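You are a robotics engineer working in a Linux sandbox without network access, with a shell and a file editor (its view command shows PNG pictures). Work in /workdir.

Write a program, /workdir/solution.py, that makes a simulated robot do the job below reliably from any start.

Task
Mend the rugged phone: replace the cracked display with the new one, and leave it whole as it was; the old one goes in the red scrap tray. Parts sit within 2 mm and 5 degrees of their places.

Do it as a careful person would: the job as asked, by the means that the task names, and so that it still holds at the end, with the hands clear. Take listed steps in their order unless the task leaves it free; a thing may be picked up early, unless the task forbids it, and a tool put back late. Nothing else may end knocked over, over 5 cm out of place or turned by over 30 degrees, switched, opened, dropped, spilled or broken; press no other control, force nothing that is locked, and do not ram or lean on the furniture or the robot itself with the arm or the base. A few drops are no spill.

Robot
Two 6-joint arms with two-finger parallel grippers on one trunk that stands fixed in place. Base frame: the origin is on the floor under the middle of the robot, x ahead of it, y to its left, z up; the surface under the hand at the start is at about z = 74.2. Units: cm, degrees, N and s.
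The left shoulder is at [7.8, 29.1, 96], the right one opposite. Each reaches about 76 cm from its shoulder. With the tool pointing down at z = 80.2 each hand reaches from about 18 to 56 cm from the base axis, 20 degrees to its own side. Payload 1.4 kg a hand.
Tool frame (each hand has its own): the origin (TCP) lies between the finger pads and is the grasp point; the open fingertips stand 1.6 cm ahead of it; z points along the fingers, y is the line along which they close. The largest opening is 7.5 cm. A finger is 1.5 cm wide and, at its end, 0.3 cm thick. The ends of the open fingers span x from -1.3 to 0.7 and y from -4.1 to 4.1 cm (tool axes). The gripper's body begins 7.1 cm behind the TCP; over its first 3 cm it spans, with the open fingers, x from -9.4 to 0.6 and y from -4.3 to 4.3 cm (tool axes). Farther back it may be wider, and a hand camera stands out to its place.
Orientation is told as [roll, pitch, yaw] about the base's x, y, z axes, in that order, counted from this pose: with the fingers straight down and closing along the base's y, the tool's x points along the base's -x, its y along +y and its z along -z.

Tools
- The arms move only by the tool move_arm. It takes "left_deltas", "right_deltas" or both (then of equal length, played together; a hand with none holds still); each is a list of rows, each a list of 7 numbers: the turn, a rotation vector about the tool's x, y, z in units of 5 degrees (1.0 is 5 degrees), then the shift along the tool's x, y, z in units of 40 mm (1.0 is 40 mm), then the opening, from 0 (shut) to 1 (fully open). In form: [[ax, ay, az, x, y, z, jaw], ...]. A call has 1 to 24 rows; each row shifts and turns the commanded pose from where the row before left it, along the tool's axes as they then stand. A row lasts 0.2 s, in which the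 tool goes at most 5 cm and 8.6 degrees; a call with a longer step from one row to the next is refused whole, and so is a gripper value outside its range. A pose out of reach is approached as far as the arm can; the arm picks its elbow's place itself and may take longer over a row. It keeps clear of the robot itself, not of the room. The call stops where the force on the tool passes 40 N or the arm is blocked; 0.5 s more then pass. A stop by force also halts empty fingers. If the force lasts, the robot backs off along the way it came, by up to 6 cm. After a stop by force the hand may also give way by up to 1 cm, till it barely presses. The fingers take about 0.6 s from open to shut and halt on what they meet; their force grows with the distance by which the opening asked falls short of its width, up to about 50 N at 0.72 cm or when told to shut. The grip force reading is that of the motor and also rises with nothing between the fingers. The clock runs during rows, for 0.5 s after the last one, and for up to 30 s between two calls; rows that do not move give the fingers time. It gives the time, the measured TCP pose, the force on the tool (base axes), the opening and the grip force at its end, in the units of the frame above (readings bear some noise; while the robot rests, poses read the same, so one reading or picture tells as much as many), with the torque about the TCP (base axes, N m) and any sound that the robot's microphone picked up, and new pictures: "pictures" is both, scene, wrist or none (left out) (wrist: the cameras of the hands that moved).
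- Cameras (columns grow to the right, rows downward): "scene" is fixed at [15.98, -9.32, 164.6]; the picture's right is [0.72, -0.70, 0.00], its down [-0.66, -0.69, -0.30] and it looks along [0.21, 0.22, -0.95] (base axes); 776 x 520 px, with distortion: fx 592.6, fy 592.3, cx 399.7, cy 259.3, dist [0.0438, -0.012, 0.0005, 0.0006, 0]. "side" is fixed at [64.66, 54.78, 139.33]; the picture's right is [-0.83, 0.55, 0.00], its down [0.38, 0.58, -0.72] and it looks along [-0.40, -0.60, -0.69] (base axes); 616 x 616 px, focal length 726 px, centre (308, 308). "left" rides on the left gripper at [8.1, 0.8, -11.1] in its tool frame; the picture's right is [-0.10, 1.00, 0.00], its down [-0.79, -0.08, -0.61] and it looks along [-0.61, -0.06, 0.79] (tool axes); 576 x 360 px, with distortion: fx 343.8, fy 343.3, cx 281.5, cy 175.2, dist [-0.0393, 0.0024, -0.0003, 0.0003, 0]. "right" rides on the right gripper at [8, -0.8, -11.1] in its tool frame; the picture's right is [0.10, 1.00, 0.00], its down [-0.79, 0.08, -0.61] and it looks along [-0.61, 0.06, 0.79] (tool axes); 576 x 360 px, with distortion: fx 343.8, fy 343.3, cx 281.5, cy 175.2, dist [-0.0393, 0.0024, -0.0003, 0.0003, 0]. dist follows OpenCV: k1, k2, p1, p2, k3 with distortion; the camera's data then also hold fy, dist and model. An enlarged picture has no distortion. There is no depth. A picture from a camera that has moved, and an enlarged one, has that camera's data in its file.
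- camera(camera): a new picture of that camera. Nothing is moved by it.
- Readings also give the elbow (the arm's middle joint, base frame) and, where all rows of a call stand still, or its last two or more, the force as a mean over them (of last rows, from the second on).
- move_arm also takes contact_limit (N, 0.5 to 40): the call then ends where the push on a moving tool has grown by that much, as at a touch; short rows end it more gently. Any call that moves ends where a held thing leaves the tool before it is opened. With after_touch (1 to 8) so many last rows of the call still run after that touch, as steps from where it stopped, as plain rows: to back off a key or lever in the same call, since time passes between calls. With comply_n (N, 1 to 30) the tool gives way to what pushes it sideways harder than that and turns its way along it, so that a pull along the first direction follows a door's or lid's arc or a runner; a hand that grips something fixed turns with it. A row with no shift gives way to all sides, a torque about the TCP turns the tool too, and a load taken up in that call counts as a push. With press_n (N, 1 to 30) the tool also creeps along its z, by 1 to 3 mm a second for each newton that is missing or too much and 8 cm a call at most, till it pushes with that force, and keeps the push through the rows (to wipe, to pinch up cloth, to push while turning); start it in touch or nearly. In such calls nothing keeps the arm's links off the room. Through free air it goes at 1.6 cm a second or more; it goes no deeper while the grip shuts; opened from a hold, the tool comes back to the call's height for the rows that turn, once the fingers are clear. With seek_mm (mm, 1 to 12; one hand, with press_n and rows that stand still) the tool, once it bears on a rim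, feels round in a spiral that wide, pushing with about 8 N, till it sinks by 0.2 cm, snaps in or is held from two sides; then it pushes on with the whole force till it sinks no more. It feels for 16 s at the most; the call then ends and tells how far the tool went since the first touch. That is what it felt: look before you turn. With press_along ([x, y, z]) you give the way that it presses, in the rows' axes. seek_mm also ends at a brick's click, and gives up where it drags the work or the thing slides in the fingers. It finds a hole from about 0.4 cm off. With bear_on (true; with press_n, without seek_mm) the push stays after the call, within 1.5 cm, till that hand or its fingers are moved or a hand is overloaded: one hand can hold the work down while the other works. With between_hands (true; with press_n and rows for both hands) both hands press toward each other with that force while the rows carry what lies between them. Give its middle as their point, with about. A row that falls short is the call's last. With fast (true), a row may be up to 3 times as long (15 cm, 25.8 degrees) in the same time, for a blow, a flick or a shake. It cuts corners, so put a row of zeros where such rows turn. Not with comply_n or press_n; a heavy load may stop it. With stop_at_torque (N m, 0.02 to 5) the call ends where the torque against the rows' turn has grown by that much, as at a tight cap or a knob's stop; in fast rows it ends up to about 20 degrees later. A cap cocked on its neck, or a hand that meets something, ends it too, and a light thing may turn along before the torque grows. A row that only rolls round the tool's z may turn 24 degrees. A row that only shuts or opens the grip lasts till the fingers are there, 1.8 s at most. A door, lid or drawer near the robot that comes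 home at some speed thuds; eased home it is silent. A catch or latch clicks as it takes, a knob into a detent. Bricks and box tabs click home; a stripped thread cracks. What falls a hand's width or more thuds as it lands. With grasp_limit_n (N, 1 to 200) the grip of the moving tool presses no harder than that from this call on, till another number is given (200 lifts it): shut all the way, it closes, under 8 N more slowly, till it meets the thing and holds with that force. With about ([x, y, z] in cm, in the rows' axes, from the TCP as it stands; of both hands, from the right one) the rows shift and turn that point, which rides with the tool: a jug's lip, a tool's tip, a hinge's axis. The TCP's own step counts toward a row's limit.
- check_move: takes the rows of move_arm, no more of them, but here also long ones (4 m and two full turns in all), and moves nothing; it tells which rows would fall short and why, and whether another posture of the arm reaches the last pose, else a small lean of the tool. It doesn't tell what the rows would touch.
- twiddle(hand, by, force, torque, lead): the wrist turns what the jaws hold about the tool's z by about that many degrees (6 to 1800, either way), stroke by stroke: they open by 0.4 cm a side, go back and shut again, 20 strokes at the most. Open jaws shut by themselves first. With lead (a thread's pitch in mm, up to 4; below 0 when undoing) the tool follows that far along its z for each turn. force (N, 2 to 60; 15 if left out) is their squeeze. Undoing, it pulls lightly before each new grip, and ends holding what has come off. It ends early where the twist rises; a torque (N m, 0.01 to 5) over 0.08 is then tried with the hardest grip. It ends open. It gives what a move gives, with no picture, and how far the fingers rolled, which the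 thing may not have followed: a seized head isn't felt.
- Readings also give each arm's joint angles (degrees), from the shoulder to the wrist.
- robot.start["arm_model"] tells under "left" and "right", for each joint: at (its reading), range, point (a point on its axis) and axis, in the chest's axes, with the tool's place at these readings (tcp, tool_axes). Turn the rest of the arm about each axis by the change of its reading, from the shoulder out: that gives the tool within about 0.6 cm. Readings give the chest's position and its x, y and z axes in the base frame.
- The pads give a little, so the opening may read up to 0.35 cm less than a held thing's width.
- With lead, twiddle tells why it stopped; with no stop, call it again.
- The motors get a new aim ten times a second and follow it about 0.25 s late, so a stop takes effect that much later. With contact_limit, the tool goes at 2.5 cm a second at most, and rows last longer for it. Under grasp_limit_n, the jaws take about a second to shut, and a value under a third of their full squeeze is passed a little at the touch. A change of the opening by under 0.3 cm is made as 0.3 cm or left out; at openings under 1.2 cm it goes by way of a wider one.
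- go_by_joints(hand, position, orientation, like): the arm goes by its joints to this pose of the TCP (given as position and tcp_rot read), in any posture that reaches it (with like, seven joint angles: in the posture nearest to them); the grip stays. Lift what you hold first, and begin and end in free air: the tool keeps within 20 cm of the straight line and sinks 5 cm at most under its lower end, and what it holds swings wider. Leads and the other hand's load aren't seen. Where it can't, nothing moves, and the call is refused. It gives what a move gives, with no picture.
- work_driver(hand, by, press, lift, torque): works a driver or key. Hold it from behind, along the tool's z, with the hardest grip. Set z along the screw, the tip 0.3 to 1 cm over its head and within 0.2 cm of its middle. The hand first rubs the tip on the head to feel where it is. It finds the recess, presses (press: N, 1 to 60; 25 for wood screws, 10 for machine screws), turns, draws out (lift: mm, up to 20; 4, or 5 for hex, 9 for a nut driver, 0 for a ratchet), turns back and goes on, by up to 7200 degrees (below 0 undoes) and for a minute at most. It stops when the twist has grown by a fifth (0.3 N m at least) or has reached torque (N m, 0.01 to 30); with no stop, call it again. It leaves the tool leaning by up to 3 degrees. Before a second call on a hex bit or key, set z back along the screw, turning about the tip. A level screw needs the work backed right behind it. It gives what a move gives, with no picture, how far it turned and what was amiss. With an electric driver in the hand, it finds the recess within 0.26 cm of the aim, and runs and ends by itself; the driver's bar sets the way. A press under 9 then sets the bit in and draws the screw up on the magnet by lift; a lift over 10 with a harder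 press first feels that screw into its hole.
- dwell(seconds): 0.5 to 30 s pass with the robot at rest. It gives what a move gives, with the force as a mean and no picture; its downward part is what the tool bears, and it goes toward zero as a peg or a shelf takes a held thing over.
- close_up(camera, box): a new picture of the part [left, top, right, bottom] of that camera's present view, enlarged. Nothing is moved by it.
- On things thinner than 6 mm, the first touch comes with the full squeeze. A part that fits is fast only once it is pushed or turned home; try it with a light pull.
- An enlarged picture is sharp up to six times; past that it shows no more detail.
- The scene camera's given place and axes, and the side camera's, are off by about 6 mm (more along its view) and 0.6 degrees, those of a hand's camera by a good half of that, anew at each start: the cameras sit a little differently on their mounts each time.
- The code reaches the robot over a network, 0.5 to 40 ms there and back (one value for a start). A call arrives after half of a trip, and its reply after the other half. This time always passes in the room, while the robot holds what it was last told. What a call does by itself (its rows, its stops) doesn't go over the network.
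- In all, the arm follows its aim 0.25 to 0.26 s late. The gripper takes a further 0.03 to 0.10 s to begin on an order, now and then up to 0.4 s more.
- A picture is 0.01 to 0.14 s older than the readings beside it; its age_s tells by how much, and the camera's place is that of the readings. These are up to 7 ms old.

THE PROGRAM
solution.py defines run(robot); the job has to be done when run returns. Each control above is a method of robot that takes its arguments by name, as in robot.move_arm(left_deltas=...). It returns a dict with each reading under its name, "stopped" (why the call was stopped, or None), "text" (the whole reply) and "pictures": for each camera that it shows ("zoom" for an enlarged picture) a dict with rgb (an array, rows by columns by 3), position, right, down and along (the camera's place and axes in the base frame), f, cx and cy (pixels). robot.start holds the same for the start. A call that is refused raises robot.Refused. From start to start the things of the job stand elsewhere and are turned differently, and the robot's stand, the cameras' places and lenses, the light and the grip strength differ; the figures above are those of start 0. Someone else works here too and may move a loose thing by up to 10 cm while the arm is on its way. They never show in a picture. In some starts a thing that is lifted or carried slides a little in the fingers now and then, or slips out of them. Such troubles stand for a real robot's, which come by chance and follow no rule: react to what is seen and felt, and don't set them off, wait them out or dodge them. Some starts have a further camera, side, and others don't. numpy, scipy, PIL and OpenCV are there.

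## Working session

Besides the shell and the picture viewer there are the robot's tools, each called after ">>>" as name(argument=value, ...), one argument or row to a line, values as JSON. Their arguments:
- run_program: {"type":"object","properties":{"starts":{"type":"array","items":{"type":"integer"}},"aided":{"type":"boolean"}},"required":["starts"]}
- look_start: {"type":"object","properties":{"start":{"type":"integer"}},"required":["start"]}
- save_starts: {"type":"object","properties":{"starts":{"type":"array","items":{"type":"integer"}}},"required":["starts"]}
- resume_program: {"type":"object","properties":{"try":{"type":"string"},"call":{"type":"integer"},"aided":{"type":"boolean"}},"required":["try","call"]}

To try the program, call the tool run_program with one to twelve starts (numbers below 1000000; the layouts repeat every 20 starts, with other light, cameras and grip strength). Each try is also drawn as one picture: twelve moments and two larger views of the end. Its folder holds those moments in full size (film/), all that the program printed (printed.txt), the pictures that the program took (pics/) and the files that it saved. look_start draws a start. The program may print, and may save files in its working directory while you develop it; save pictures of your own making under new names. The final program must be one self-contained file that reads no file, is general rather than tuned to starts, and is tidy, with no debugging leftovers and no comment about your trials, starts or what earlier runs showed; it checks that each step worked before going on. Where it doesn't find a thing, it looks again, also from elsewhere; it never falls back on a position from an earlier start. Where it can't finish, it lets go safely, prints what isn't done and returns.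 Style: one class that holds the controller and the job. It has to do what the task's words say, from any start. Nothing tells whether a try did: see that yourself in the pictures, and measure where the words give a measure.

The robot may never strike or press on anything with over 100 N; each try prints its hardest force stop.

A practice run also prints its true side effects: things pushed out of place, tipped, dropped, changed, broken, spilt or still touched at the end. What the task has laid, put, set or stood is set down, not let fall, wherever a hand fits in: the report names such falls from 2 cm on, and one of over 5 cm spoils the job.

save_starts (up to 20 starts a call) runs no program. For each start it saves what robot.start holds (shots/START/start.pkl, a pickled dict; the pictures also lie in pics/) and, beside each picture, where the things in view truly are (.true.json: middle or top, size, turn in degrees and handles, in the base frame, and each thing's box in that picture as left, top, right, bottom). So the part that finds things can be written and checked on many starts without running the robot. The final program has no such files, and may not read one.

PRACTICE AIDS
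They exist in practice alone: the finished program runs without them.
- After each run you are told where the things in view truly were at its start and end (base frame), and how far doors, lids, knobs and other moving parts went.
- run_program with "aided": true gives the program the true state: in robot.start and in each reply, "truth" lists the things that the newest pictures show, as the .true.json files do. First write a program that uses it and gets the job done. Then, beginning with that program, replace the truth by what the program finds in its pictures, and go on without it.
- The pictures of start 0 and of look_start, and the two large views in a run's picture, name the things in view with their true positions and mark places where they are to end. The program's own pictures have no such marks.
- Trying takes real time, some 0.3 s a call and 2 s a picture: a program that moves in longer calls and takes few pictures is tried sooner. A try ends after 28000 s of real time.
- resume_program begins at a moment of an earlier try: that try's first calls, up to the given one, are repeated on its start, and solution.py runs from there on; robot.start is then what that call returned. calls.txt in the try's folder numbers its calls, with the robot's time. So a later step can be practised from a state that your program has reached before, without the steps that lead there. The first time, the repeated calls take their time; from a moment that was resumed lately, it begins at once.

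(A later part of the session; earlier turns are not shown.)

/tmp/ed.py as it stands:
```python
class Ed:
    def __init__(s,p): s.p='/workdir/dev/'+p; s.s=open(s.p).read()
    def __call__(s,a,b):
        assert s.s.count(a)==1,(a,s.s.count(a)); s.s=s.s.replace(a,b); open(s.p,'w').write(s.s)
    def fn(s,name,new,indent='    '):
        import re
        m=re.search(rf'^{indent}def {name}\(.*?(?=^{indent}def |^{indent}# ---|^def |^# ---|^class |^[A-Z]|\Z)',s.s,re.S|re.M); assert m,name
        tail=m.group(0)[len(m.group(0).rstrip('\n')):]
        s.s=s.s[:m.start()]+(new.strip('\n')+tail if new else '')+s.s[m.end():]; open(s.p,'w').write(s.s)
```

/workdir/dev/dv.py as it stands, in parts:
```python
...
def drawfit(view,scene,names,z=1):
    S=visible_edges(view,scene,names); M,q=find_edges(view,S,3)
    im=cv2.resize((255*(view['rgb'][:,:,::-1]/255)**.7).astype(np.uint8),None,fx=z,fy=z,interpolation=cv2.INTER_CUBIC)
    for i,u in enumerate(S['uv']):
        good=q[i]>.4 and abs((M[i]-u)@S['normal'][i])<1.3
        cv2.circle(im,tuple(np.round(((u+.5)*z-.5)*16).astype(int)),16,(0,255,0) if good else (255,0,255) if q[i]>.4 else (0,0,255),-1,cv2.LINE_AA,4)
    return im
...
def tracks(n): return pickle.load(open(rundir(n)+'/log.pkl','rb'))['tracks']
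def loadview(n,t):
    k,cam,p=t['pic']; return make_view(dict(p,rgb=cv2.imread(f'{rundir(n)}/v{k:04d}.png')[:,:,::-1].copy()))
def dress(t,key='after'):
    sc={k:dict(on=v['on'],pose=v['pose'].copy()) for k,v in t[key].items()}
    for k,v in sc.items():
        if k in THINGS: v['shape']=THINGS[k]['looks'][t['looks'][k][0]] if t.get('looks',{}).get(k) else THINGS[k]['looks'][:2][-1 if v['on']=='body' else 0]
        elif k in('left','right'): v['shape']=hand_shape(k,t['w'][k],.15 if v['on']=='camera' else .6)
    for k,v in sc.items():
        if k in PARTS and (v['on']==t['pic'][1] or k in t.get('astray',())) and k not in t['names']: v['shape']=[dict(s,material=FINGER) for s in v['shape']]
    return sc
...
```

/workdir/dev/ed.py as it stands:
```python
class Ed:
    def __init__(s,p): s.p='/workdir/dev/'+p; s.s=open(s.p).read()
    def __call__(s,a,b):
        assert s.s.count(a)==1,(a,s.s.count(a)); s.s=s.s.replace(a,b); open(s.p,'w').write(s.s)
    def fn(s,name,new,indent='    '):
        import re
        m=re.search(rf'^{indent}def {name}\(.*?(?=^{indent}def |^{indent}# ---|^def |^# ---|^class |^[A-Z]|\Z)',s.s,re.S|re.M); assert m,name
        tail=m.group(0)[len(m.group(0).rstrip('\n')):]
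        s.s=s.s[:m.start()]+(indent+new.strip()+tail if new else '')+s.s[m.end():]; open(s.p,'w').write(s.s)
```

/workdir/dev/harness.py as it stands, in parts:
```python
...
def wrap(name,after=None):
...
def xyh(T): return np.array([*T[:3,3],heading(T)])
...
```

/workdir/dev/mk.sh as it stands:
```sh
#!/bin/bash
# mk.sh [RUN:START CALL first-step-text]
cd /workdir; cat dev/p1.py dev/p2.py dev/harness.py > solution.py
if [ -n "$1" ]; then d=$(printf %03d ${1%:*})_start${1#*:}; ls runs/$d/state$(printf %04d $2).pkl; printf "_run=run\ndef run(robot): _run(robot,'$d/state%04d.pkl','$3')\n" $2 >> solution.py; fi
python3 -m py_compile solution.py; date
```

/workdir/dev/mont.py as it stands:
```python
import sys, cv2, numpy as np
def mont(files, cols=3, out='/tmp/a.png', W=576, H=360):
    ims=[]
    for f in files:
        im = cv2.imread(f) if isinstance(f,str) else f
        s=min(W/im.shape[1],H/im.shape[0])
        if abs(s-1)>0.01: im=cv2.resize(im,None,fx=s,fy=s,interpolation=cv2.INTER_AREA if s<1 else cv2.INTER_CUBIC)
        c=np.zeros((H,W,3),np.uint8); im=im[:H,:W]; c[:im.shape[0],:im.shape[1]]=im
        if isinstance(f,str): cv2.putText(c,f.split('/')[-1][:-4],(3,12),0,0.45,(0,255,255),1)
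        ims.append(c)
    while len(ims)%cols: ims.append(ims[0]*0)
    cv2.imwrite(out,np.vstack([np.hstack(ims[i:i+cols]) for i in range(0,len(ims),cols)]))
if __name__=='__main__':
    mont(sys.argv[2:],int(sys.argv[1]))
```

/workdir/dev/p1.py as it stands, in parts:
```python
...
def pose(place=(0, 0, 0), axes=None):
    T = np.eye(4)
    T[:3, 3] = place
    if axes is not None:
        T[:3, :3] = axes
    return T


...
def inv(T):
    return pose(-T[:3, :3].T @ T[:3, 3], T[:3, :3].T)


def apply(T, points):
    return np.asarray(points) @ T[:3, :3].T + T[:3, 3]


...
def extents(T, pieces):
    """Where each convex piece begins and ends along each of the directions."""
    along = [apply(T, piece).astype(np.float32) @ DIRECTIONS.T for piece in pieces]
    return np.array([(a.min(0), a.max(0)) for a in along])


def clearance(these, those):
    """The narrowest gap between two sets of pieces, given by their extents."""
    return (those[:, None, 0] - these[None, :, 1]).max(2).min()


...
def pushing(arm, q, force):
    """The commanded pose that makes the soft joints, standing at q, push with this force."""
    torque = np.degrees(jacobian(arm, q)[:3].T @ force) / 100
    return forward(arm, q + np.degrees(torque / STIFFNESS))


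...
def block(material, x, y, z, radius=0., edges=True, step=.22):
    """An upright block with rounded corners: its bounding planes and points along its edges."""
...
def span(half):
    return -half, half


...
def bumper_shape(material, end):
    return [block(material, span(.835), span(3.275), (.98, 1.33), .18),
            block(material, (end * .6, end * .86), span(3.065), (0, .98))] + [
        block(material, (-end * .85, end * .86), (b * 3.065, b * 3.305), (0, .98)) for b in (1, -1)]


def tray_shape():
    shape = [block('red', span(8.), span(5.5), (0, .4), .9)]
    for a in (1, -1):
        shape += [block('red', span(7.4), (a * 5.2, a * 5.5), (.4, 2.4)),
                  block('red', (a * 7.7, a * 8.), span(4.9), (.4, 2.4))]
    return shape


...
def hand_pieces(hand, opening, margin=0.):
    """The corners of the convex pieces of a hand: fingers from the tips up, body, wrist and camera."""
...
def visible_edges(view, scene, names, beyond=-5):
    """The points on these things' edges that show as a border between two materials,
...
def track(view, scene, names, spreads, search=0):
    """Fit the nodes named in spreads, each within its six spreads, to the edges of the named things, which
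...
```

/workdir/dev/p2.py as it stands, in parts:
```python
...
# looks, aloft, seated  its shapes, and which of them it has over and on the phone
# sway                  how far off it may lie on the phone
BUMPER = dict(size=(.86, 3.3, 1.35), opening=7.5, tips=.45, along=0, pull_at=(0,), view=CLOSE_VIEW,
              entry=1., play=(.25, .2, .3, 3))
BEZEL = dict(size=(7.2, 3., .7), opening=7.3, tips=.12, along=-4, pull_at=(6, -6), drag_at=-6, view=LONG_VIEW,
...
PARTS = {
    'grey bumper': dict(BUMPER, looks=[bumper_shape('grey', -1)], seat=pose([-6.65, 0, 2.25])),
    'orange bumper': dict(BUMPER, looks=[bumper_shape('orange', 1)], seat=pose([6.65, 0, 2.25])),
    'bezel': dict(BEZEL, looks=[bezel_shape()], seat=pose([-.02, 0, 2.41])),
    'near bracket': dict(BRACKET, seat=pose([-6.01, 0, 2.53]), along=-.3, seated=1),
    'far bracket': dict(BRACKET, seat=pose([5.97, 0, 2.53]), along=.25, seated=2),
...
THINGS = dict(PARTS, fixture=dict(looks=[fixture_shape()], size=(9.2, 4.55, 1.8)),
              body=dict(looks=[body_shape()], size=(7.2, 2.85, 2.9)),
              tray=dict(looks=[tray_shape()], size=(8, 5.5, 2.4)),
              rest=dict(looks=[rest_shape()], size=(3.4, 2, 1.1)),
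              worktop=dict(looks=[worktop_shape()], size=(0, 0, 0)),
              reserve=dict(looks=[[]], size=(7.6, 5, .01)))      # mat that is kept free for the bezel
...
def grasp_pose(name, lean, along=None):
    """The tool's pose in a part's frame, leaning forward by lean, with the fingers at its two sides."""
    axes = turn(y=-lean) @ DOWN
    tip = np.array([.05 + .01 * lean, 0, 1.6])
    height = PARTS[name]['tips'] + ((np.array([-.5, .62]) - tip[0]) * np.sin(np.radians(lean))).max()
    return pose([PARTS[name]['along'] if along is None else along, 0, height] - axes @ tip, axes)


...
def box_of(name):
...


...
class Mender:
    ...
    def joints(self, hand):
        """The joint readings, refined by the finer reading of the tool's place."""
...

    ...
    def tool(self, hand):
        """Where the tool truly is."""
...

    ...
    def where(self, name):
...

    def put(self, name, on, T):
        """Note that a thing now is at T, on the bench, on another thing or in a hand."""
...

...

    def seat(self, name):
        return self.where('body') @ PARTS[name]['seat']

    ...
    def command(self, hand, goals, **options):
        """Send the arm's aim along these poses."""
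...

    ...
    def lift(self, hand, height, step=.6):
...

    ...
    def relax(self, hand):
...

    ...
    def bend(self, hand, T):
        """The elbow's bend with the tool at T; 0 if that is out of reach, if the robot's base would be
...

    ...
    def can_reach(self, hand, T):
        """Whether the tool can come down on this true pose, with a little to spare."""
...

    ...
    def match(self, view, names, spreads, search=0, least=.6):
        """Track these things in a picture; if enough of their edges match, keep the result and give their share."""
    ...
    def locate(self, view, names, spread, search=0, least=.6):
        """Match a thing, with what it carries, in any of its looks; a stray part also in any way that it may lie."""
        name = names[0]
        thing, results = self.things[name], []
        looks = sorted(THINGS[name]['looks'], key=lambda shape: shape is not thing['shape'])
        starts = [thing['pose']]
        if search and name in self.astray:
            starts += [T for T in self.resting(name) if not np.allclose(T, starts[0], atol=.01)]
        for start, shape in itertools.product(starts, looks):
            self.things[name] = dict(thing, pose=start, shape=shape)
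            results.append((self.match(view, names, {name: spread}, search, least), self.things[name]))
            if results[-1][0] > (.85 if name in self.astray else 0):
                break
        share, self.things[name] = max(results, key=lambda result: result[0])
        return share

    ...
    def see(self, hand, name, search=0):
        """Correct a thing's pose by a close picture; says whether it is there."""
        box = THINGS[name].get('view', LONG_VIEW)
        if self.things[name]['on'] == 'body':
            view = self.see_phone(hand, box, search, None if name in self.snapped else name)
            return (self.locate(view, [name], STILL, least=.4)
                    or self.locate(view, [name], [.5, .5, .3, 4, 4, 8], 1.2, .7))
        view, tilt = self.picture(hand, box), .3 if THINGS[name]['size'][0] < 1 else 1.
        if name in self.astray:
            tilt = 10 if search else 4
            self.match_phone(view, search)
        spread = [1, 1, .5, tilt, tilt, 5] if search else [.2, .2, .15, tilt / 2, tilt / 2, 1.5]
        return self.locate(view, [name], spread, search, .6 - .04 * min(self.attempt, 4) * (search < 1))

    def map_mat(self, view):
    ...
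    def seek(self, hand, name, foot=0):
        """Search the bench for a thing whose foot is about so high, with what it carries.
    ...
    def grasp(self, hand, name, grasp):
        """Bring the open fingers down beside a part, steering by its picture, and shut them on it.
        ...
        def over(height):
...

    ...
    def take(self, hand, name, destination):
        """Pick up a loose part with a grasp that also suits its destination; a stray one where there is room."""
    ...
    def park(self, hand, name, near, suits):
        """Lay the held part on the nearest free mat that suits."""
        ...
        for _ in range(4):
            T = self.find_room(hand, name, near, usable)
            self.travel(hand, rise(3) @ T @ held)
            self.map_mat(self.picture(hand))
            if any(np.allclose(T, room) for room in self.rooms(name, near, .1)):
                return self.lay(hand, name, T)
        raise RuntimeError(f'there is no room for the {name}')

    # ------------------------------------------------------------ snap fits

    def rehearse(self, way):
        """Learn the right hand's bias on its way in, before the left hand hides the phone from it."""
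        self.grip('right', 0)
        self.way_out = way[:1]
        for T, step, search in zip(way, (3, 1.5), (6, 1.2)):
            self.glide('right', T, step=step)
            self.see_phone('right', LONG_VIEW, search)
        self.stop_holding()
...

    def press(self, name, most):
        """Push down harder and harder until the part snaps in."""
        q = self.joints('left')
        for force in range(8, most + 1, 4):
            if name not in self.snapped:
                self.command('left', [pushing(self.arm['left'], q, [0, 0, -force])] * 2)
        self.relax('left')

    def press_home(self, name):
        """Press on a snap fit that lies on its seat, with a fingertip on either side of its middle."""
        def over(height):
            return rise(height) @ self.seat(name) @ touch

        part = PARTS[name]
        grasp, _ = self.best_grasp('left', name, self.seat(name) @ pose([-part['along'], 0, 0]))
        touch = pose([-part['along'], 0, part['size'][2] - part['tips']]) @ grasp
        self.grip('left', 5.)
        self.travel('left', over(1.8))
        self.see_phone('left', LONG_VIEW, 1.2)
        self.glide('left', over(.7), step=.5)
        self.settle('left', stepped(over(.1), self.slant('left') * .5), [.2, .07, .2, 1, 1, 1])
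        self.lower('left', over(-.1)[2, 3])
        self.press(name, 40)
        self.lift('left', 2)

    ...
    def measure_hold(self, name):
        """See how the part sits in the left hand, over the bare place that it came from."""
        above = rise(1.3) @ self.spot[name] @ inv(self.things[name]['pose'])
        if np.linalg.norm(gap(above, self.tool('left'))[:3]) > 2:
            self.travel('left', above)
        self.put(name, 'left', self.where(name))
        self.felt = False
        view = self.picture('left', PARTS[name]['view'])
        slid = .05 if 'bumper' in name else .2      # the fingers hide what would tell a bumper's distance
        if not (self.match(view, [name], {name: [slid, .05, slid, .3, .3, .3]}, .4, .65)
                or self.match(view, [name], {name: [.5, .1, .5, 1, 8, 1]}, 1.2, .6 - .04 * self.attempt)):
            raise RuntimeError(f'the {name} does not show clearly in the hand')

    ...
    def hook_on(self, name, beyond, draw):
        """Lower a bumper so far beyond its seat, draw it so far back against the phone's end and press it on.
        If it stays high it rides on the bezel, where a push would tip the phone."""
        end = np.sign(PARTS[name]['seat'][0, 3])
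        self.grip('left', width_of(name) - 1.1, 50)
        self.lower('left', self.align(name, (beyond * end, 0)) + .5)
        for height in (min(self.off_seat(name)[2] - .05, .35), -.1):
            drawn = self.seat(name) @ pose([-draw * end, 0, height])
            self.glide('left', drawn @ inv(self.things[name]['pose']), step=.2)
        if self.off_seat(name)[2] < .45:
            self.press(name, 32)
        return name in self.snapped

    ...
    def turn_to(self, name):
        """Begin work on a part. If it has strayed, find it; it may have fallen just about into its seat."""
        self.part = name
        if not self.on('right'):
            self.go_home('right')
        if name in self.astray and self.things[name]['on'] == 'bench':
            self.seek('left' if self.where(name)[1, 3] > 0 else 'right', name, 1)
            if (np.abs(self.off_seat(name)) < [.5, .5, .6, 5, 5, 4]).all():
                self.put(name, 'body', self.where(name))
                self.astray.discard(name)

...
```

```bash
cd /workdir/dev; cat > e59.py <<'E'
from ed import Ed
e=Ed('p1.py')
e('''def tray_shape():''','''def fallen_shape(material, end):
    """A bumper that has fallen over on its end wall."""
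    return [block(material, (end * .315, end * .665), span(3.275), (.02, 1.7)),
            block(material, (-end * .665, end * .315), span(3.065), (0, .26))] + [
        block(material, (-end * .665, end * .315), (b * 3.065, b * 3.305), (0, 1.71)) for b in (1, -1)]


def tray_shape():''')
E
PYTHONPATH=. python3 e59.py
cat > /tmp/fl.py <<'E'
import sys; sys.path.insert(0,'/workdir/dev')
from dv import *
def test(run,t):
    n=t['names'][0]; end=-1 if 'grey' in n else 1
    v=loadview(run,t); sc=dress(t,'before'); sc[n]['shape']=fallen_shape(n.split()[0],end)
    r=track(v,sc,[n],{n:[1,1,.5,2,2,5]},2)
    return r,drawfit(v,sc,[n]),len(visible_edges(v,sc,[n])['uv'])
ims=[]
for run,calls in (('76:177',[699,711,794]),):
    T=tracks(run)
    for c in calls:
        t=[t for t in T if t['pic'][0]==c and 'bumper' in t['names'][0]][0]
        r,im,k=test(run,t); print(run,c,round(r,2),k,t['r']); ims.append(im)
T=tracks('72:147')
for t in T:
    if t['pic'][0]>700 and t['names']==['orange bumper'] and t['before']['orange bumper']['on']=='bench' and t['pic'][1]=='left' and t['search']in(2,1.3):
        r,im,k=test('72:147',t); print(t['pic'][0],round(r,2),k,round(t['r'],2))
        if len(ims)<9 and t['r']<.75: ims.append(im)
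mont(ims,3)
E
rm -f /tmp/a.png; python3 /tmp/fl.py
```

```text
76:177 699 0.9 67 0.5351170568561874
76:177 711 0.9 69 0.5452587412587413
76:177 794 0.89 67 0.511054391832424
741 1.0 69 0.56
752 0 68 0.11
752 0 68 0
764 0.95 68 0.58
764 0.99 68 0.58
825 0.99 68 0.62
825 0.99 68 0.62
830 1.0 68 0.61
830 0.99 68 0.64
867 1.0 68 0.53
882 1.0 68 0.61
882 1.0 68 0.63
887 1.0 68 0.63
887 1.0 68 0.63
908 1.0 68 0.53
927 1.0 68 0.62
927 1.0 68 0.63
932 1.0 68 0.63
932 1.0 68 0.63
956 1.0 68 0.62
960 1.0 69 0.59
971 1.0 68 0.61
971 1.0 68 0.54
976 0.95 68 0.49
976 1.0 68 0.54
988 1.0 68 0.6
988 1.0 68 0.6
993 1.0 68 0.62
993 1.0 68 0.6
1026 1.0 68 0.63
1030 1.0 68 0.53
```

View /tmp/a.png

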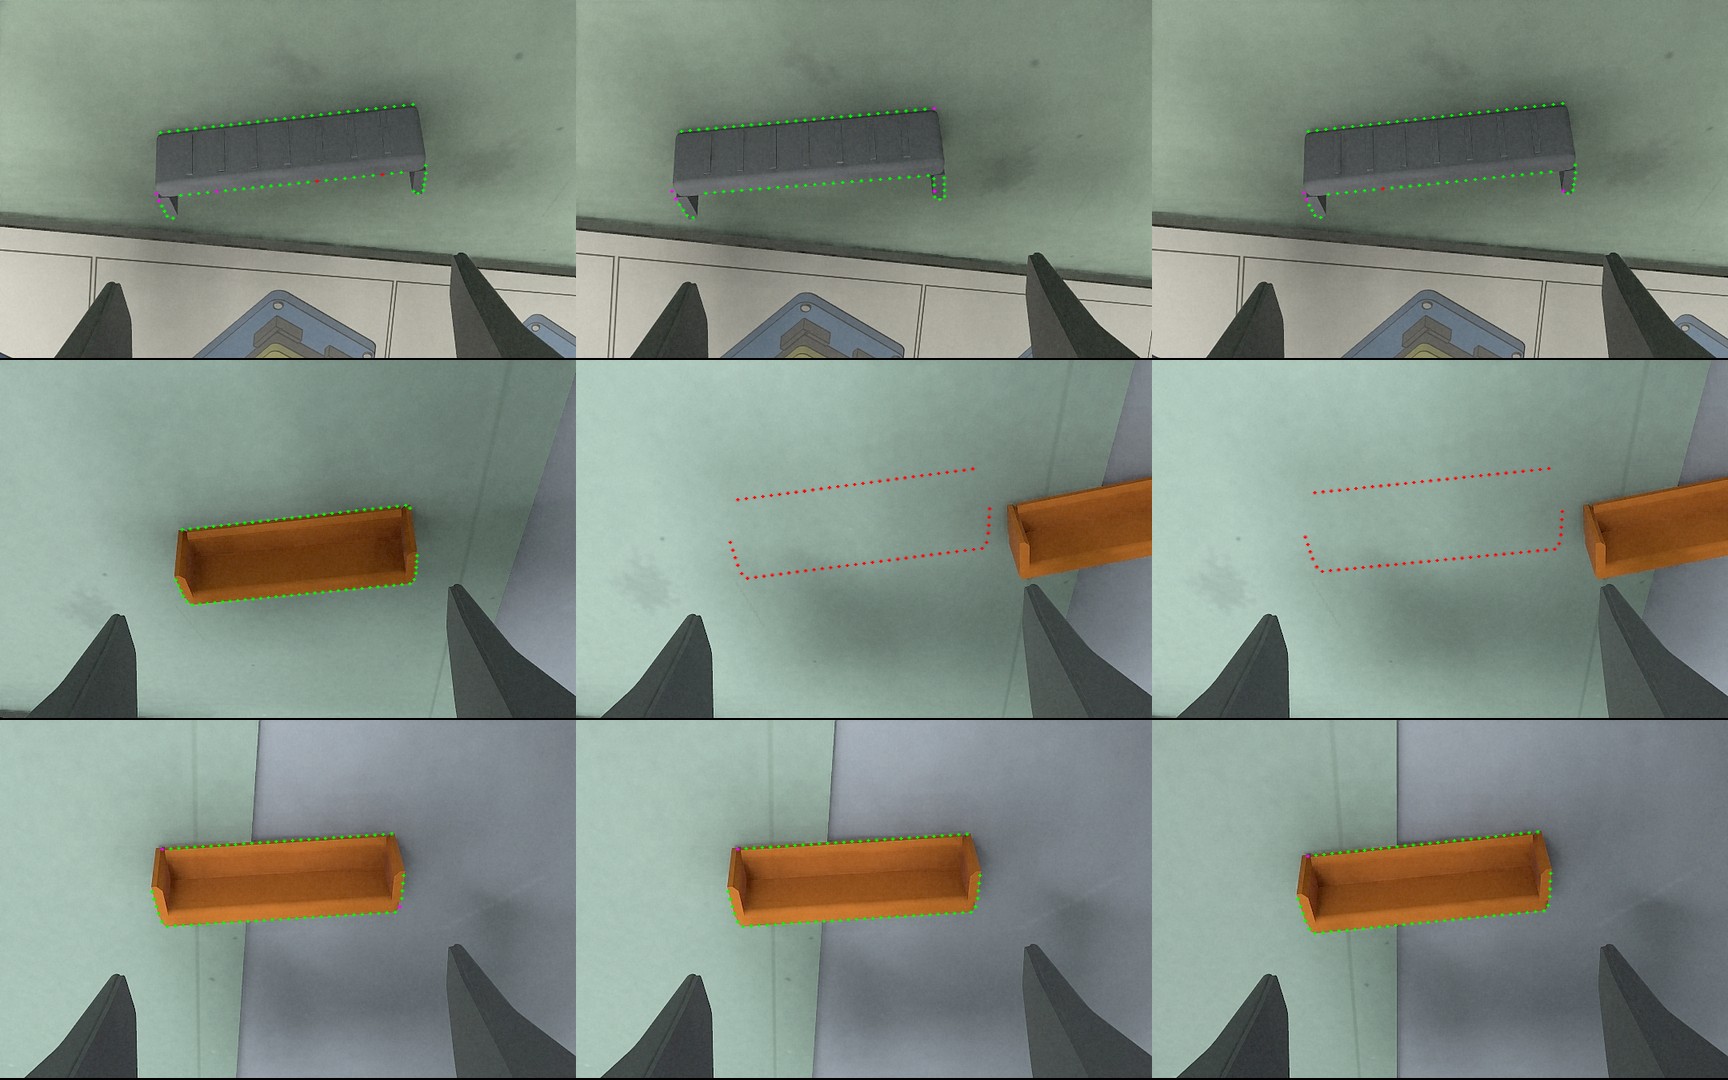

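```bash
cd /workdir; cat > /tmp/fl2.py <<'E'
import sys; sys.path.insert(0,'/workdir/dev')
from dv import *
res={'grey':[],'orange':[]}
for d in sorted(glob.glob('/workdir/runs/07[56]_start*')):
    run=str(int(d.split('/')[-1][:3]))+':'+d.split('start')[1]
    if run=='76:177': continue
    seen=set()
    for t in tracks(run):
        n=t['names'][0]
        if 'bumper' in n and t['before'][n]['on']=='bench' and t['pic'][1]=='left' and t['search']==2 and t['r']>.6 and t['pic'][0] not in seen:
            seen.add(t['pic'][0]); end=-1 if 'grey' in n else 1
            v=loadview(run,t); sc=dress(t,'before'); sc[n]['shape']=fallen_shape(n.split()[0],end)
            res[n.split()[0]].append((round(track(v,sc,[n],{n:[1,1,.5,2,2,5]},2),2),round(t['r'],2)))
for k,v in res.items(): print(k,[(float(a),float(b)) for a,b in sorted(v,reverse=True)])
E
python3 /tmp/fl2.py
```

```text
grey [(0.87, 0.93), (0.64, 0.92), (0.64, 0.91), (0.63, 0.82), (0.61, 0.87), (0.6, 0.88), (0.6, 0.87), (0.6, 0.84), (0.57, 0.95), (0.57, 0.87), (0.57, 0.87), (0.52, 0.83), (0.5, 0.89), (0.5, 0.75), (0.5, 0.75), (0.49, 0.88), (0.49, 0.82), (0.47, 0.89), (0.47, 0.87), (0.47, 0.85), (0.47, 0.79), (0.45, 0.95), (0.45, 0.91), (0.45, 0.89), (0.45, 0.86), (0.45, 0.85), (0.45, 0.84), (0.45, 0.83), (0.44, 0.92), (0.44, 0.89), (0.44, 0.85)]
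orange [(0.68, 1.0), (0.68, 0.98), (0.67, 1.0), (0.67, 1.0), (0.67, 1.0), (0.67, 1.0), (0.67, 1.0), (0.67, 1.0), (0.67, 1.0), (0.67, 1.0), (0.67, 1.0), (0.67, 1.0), (0.67, 1.0), (0.67, 1.0), (0.67, 1.0), (0.67, 0.98), (0.67, 0.98), (0.67, 0.98), (0.67, 0.96), (0.67, 0.96), (0.66, 0.86), (0.64, 1.0), (0.52, 0.96), (0.49, 1.0), (0.48, 0.98), (0.48, 0.98)]
```

```bash
cd /workdir/dev; cat > e60.py <<'E'
from ed import Ed
e=Ed('p2.py')
e("""    'grey bumper': dict(BUMPER, looks=[bumper_shape('grey', -1)], seat=pose([-6.65, 0, 2.25])),
    'orange bumper': dict(BUMPER, looks=[bumper_shape('orange', 1)], seat=pose([6.65, 0, 2.25])),
""","""    'grey bumper': dict(BUMPER, seat=pose([-6.65, 0, 2.25]), looks=[bumper_shape('grey', -1)],
                        fallen=fallen_shape('grey', -1), righting=(35, -30)),
    'orange bumper': dict(BUMPER, seat=pose([6.65, 0, 2.25]), looks=[bumper_shape('orange', 1)],
                          fallen=fallen_shape('orange', 1), righting=(-30, 35)),
""")
e("""# sway                  how far off it may lie on the phone
""","""# sway                  how far off it may lie on the phone
# fallen, righting      its shape when it has fallen over, and the leans with which it is then taken and set down
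""")
e("""        looks = sorted(THINGS[name]['looks'], key=lambda shape: shape is not thing['shape'])
""","""        looks = [thing['shape']] + [shape for shape in THINGS[name]['looks'] if shape is not thing['shape']]
""")
e("""        return self.locate(view, [name], spread, search, .6 - .04 * min(self.attempt, 4) * (search < 1))
""","""        share = self.locate(view, [name], spread, search, .6 - .04 * min(self.attempt, 4) * (search < 1))
        if search > 1 and 'fallen' in THINGS[name] and not self.has_fallen(name):
            self.check_upright(view, name, share)
        return share

    def check_upright(self, view, name, share):
        \"\"\"Make sure that a bumper, which matches a picture by this share, does not match far better fallen over.\"\"\"
        upright = self.things[name]
        self.things[name] = dict(upright, shape=THINGS[name]['fallen'])
        if self.match(view, [name], {name: [1, 1, .5, 2, 2, 5]}, 2, max(.8, share + .15)):
            self.astray.add(name)
            raise RuntimeError(f'the {name} has fallen over')
        self.things[name] = upright
""")
e("""    def seat(self, name):
""","""    def has_fallen(self, name):
        return self.things[name]['shape'] is THINGS[name].get('fallen')

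    def seat(self, name):
""")
e("""    # ------------------------------------------------------------ snap fits
""","""    def stand_up(self, name):
        \"\"\"Take a fallen bumper with the hand leaning one way and set it down with the hand leaning the other way,
        from where it rocks upright. If the hand has no room to lean so, move it as it lies to where it has.\"\"\"
        def roomy(T):
            return self.bend('left', T) and clearance(extents(T, hand_pieces('left', 7.5)[4:]), others) > .5

        others = np.concatenate([extents(self.where(each), box_of(each)) for each in self.things if each != name])
        taking, leaving = (grasp_pose(name, lean) for lean in PARTS[name]['righting'])
        T, near = self.where(name), apply(self.where('fixture'), [-2, 13, 0])[:2]
        if roomy(T @ taking) and self.can_reach('left', T @ taking):
            self.grasp('left', name, taking)
            self.lift('left', 1.3, .4)
            self.put(name, 'left', self.tool('left') @ inv(leaving))
            self.park('left', name, near, lambda T: roomy(T @ leaving))
        else:
            self.take('left', name, T)
            self.park('left', name, near, lambda T: roomy(pose([1, 0, -.5]) @ T @ taking) and roomy(T @ taking))

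    # ------------------------------------------------------------ snap fits
""")
e("""        if name in self.astray and self.things[name]['on'] == 'bench':
            self.seek(""","""        if self.has_fallen(name):
            self.stand_up(name)
        elif name in self.astray and self.things[name]['on'] == 'bench':
            self.seek(""")
e.fn('press','''
    def press(self, name, most):
        """Push down harder and harder until the part snaps in, or the force reads more than most."""
        q = self.joints('left')
        for force in range(8, 49, 4):
            if name not in self.snapped and self.reply['left_ft_force'][2] < most:
                self.command('left', [pushing(self.arm['left'], q, [0, 0, -force])] * 2)
        self.relax('left')
''')
e("self.press(name, 40)","self.press(name, 31)")
e("self.press(name, 32)","self.press(name, 27)")
e("""        slid = .05 if 'bumper' in name else .2      # the fingers hide what would tell a bumper's distance
        if not (self.match(view, [name], {name: [slid, .05, slid, .3, .3, .3]}, .4, .65)
""","""        slid, least = (.05, .52) if 'bumper' in name else (.2, .65)     # the fingers hide a bumper's sides
        if not (self.match(view, [name], {name: [slid, .05, slid, .3, .3, .3]}, .4, least)
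""")
E
PYTHONPATH=. python3 e60.py; cd ..; cat >> dev/harness.py <<'E'
wrap('stand_up',lambda m,r,n:f'{n} {xyh(m.where(n))}'); wrap('check_upright')
E
dev/mk.sh 76:177 682 "fit the grey"; awk 'length>120{print FILENAME": "FNR": "$0}' dev/p1.py dev/p2.py
```

```text
runs/076_start177/state0682.pkl
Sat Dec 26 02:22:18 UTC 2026
```

>>> resume_program(
  try="076_start177",
  call=682,
  aided=true,
)

```text
start 177: the program ran to its end; ended at 839 s after 91 calls; force stops 0; side effects: none; picture: runs/077_start177/film.png
truly, at the start (base frame, cm): rugged phone body middle [43.0, 9.5, 76.3], turned -90.0 degrees; new display middle [44.5, 28.4, 75.5], turned -79.0 degrees; phone bezel middle [43.0, 9.5, 77.0], turned -90.0 degrees; orange bumper middle [49.6, 9.5, 77.1], turned -90.0 degrees; grey bumper middle [36.3, 9.5, 77.1], turned -90.0 degrees; cracked display middle [43.0, 9.5, 76.8], turned -90.0 degrees; scrap top [43.0, -13.0, 74.6], turned -90.0 degrees; red scrap tray middle [43.0, -13.0, 75.4], turned -90.0 degrees; screen rest middle [44.5, 28.4, 74.7], turned -82.0 degrees; purple cloth middle [41.8, -38.2, 75.5], its own corners [[45.0, -31.5, 74.2], [38.8, -36.9, 74.1], [36.2, -48.6, 74.1], [52.6, -37.1, 74.1]], 25% lying open; leaflet middle [69.3, 16.1, 87.5], turned -90.0 degrees
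truly, at the end (base frame, cm): rugged phone body middle [43.0, 9.5, 76.3], turned -90.0 degrees; new display middle [43.0, 9.5, 76.8], turned -90.0 degrees; phone bezel middle [43.0, 9.5, 77.0], turned -90.0 degrees; orange bumper middle [49.6, 9.5, 77.1], turned -90.0 degrees; grey bumper middle [36.3, 9.5, 77.1], turned -90.0 degrees; cracked display middle [42.9, -12.9, 74.8], turned -90.0 degrees; scrap top [43.0, -13.0, 74.6], turned -90.0 degrees; purple cloth middle [41.8, -38.2, 75.5], its own corners [[45.0, -31.5, 74.2], [38.8, -36.9, 74.1], [36.2, -48.6, 74.1], [52.6, -37.1, 74.1]], 25% lying open; screen rest middle [44.5, 28.4, 74.7], turned -82.0 degrees; red scrap tray middle [43.0, -13.0, 75.4], turned -90.0 degrees
Trouble: the grey bumper was not where it had been.
Trouble: the grey bumper has fallen over.
682 grey bumper ok 2; 768 ok ; The phone is mended.
calls 773 t 838.6
```

```bash
cd /workdir; ls; ls dev; cat dev/mk.sh; wc -l dev/p1.py dev/p2.py; ls runs | tail -30
```

```text
__pycache__
dev
pics
runs
shots
solution.py
start0
ba.py
base.py
calt.py
cond.py
ctl0.py
depth.py
dv.py
e11.py
e12.py
e13.py
e14.py
e15.py
e16.py
e17.py
e18.py
e19.py
e20.py
e21.py
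e22.py
e23.py
e24.py
e25.py
e26.py
e27.py
e28.py
e29.py
e30.py
e31.py
e32.py
e33.py
e34.py
e35.py
e40.py
e41.py
e42.py
e43.py
e44.py
e45.py
e46.py
e47.py
e48.py
e49.py
e50.py
e51.py
e52.py
e53.py
e54.py
e55.py
e56.py
e57.py
e58.py
e59.py
e60.py
ed.py
fing.py
fr.py
free.py
geo1.py
geo2.py
hand.py
harness.py
kfit.py
lag.py
lag2.py
mk.sh
mont.py
mv.py
p1.py
p1_041.py
p1_047.py
p1_049.py
p1_052.py
p1_055.py
p1_058.py
p1_059.py
p1_061.py
p1_066.py
p1_069.py
p1_074.py
p2.py
p2_041.py
p2_047.py
p2_049.py
p2_052.py
p2_055.py
p2_058.py
p2_059.py
p2_061.py
p2_066.py
p2_069.py
p2_074.py
p2_old.py
pegs.py
plans.txt
plot.py
r.py
res.py
resid.py
search.py
search2.py
sim.py
sim2.py
t1.py
tab.py
tcal.py
top.py
vis0.py
x1.py
x2.py
#!/bin/bash
# mk.sh [RUN:START CALL first-step-text]
cd /workdir; cat dev/p1.py dev/p2.py dev/harness.py > solution.py
if [ -n "$1" ]; then d=$(printf %03d ${1%:*})_start${1#*:}; ls runs/$d/state$(printf %04d $2).pkl; printf "_run=run\ndef run(robot): _run(robot,'$d/state%04d.pkl','$3')\n" $2 >> solution.py; fi
python3 -m py_compile solution.py; date
   645 dev/p1.py
  1296 dev/p2.py
  1941 total
072_start156
072_start157
072_start158
073_start158
074_start158
075_start147
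075_start159
075_start160
075_start161
075_start162
075_start163
075_start164
075_start165
075_start166
075_start167
075_start169
075_start178
076_start168
076_start170
076_start171
076_start172
076_start173
076_start174
076_start175
076_start176
076_start177
076_start179
076_start189
076_start198
077_start177
```

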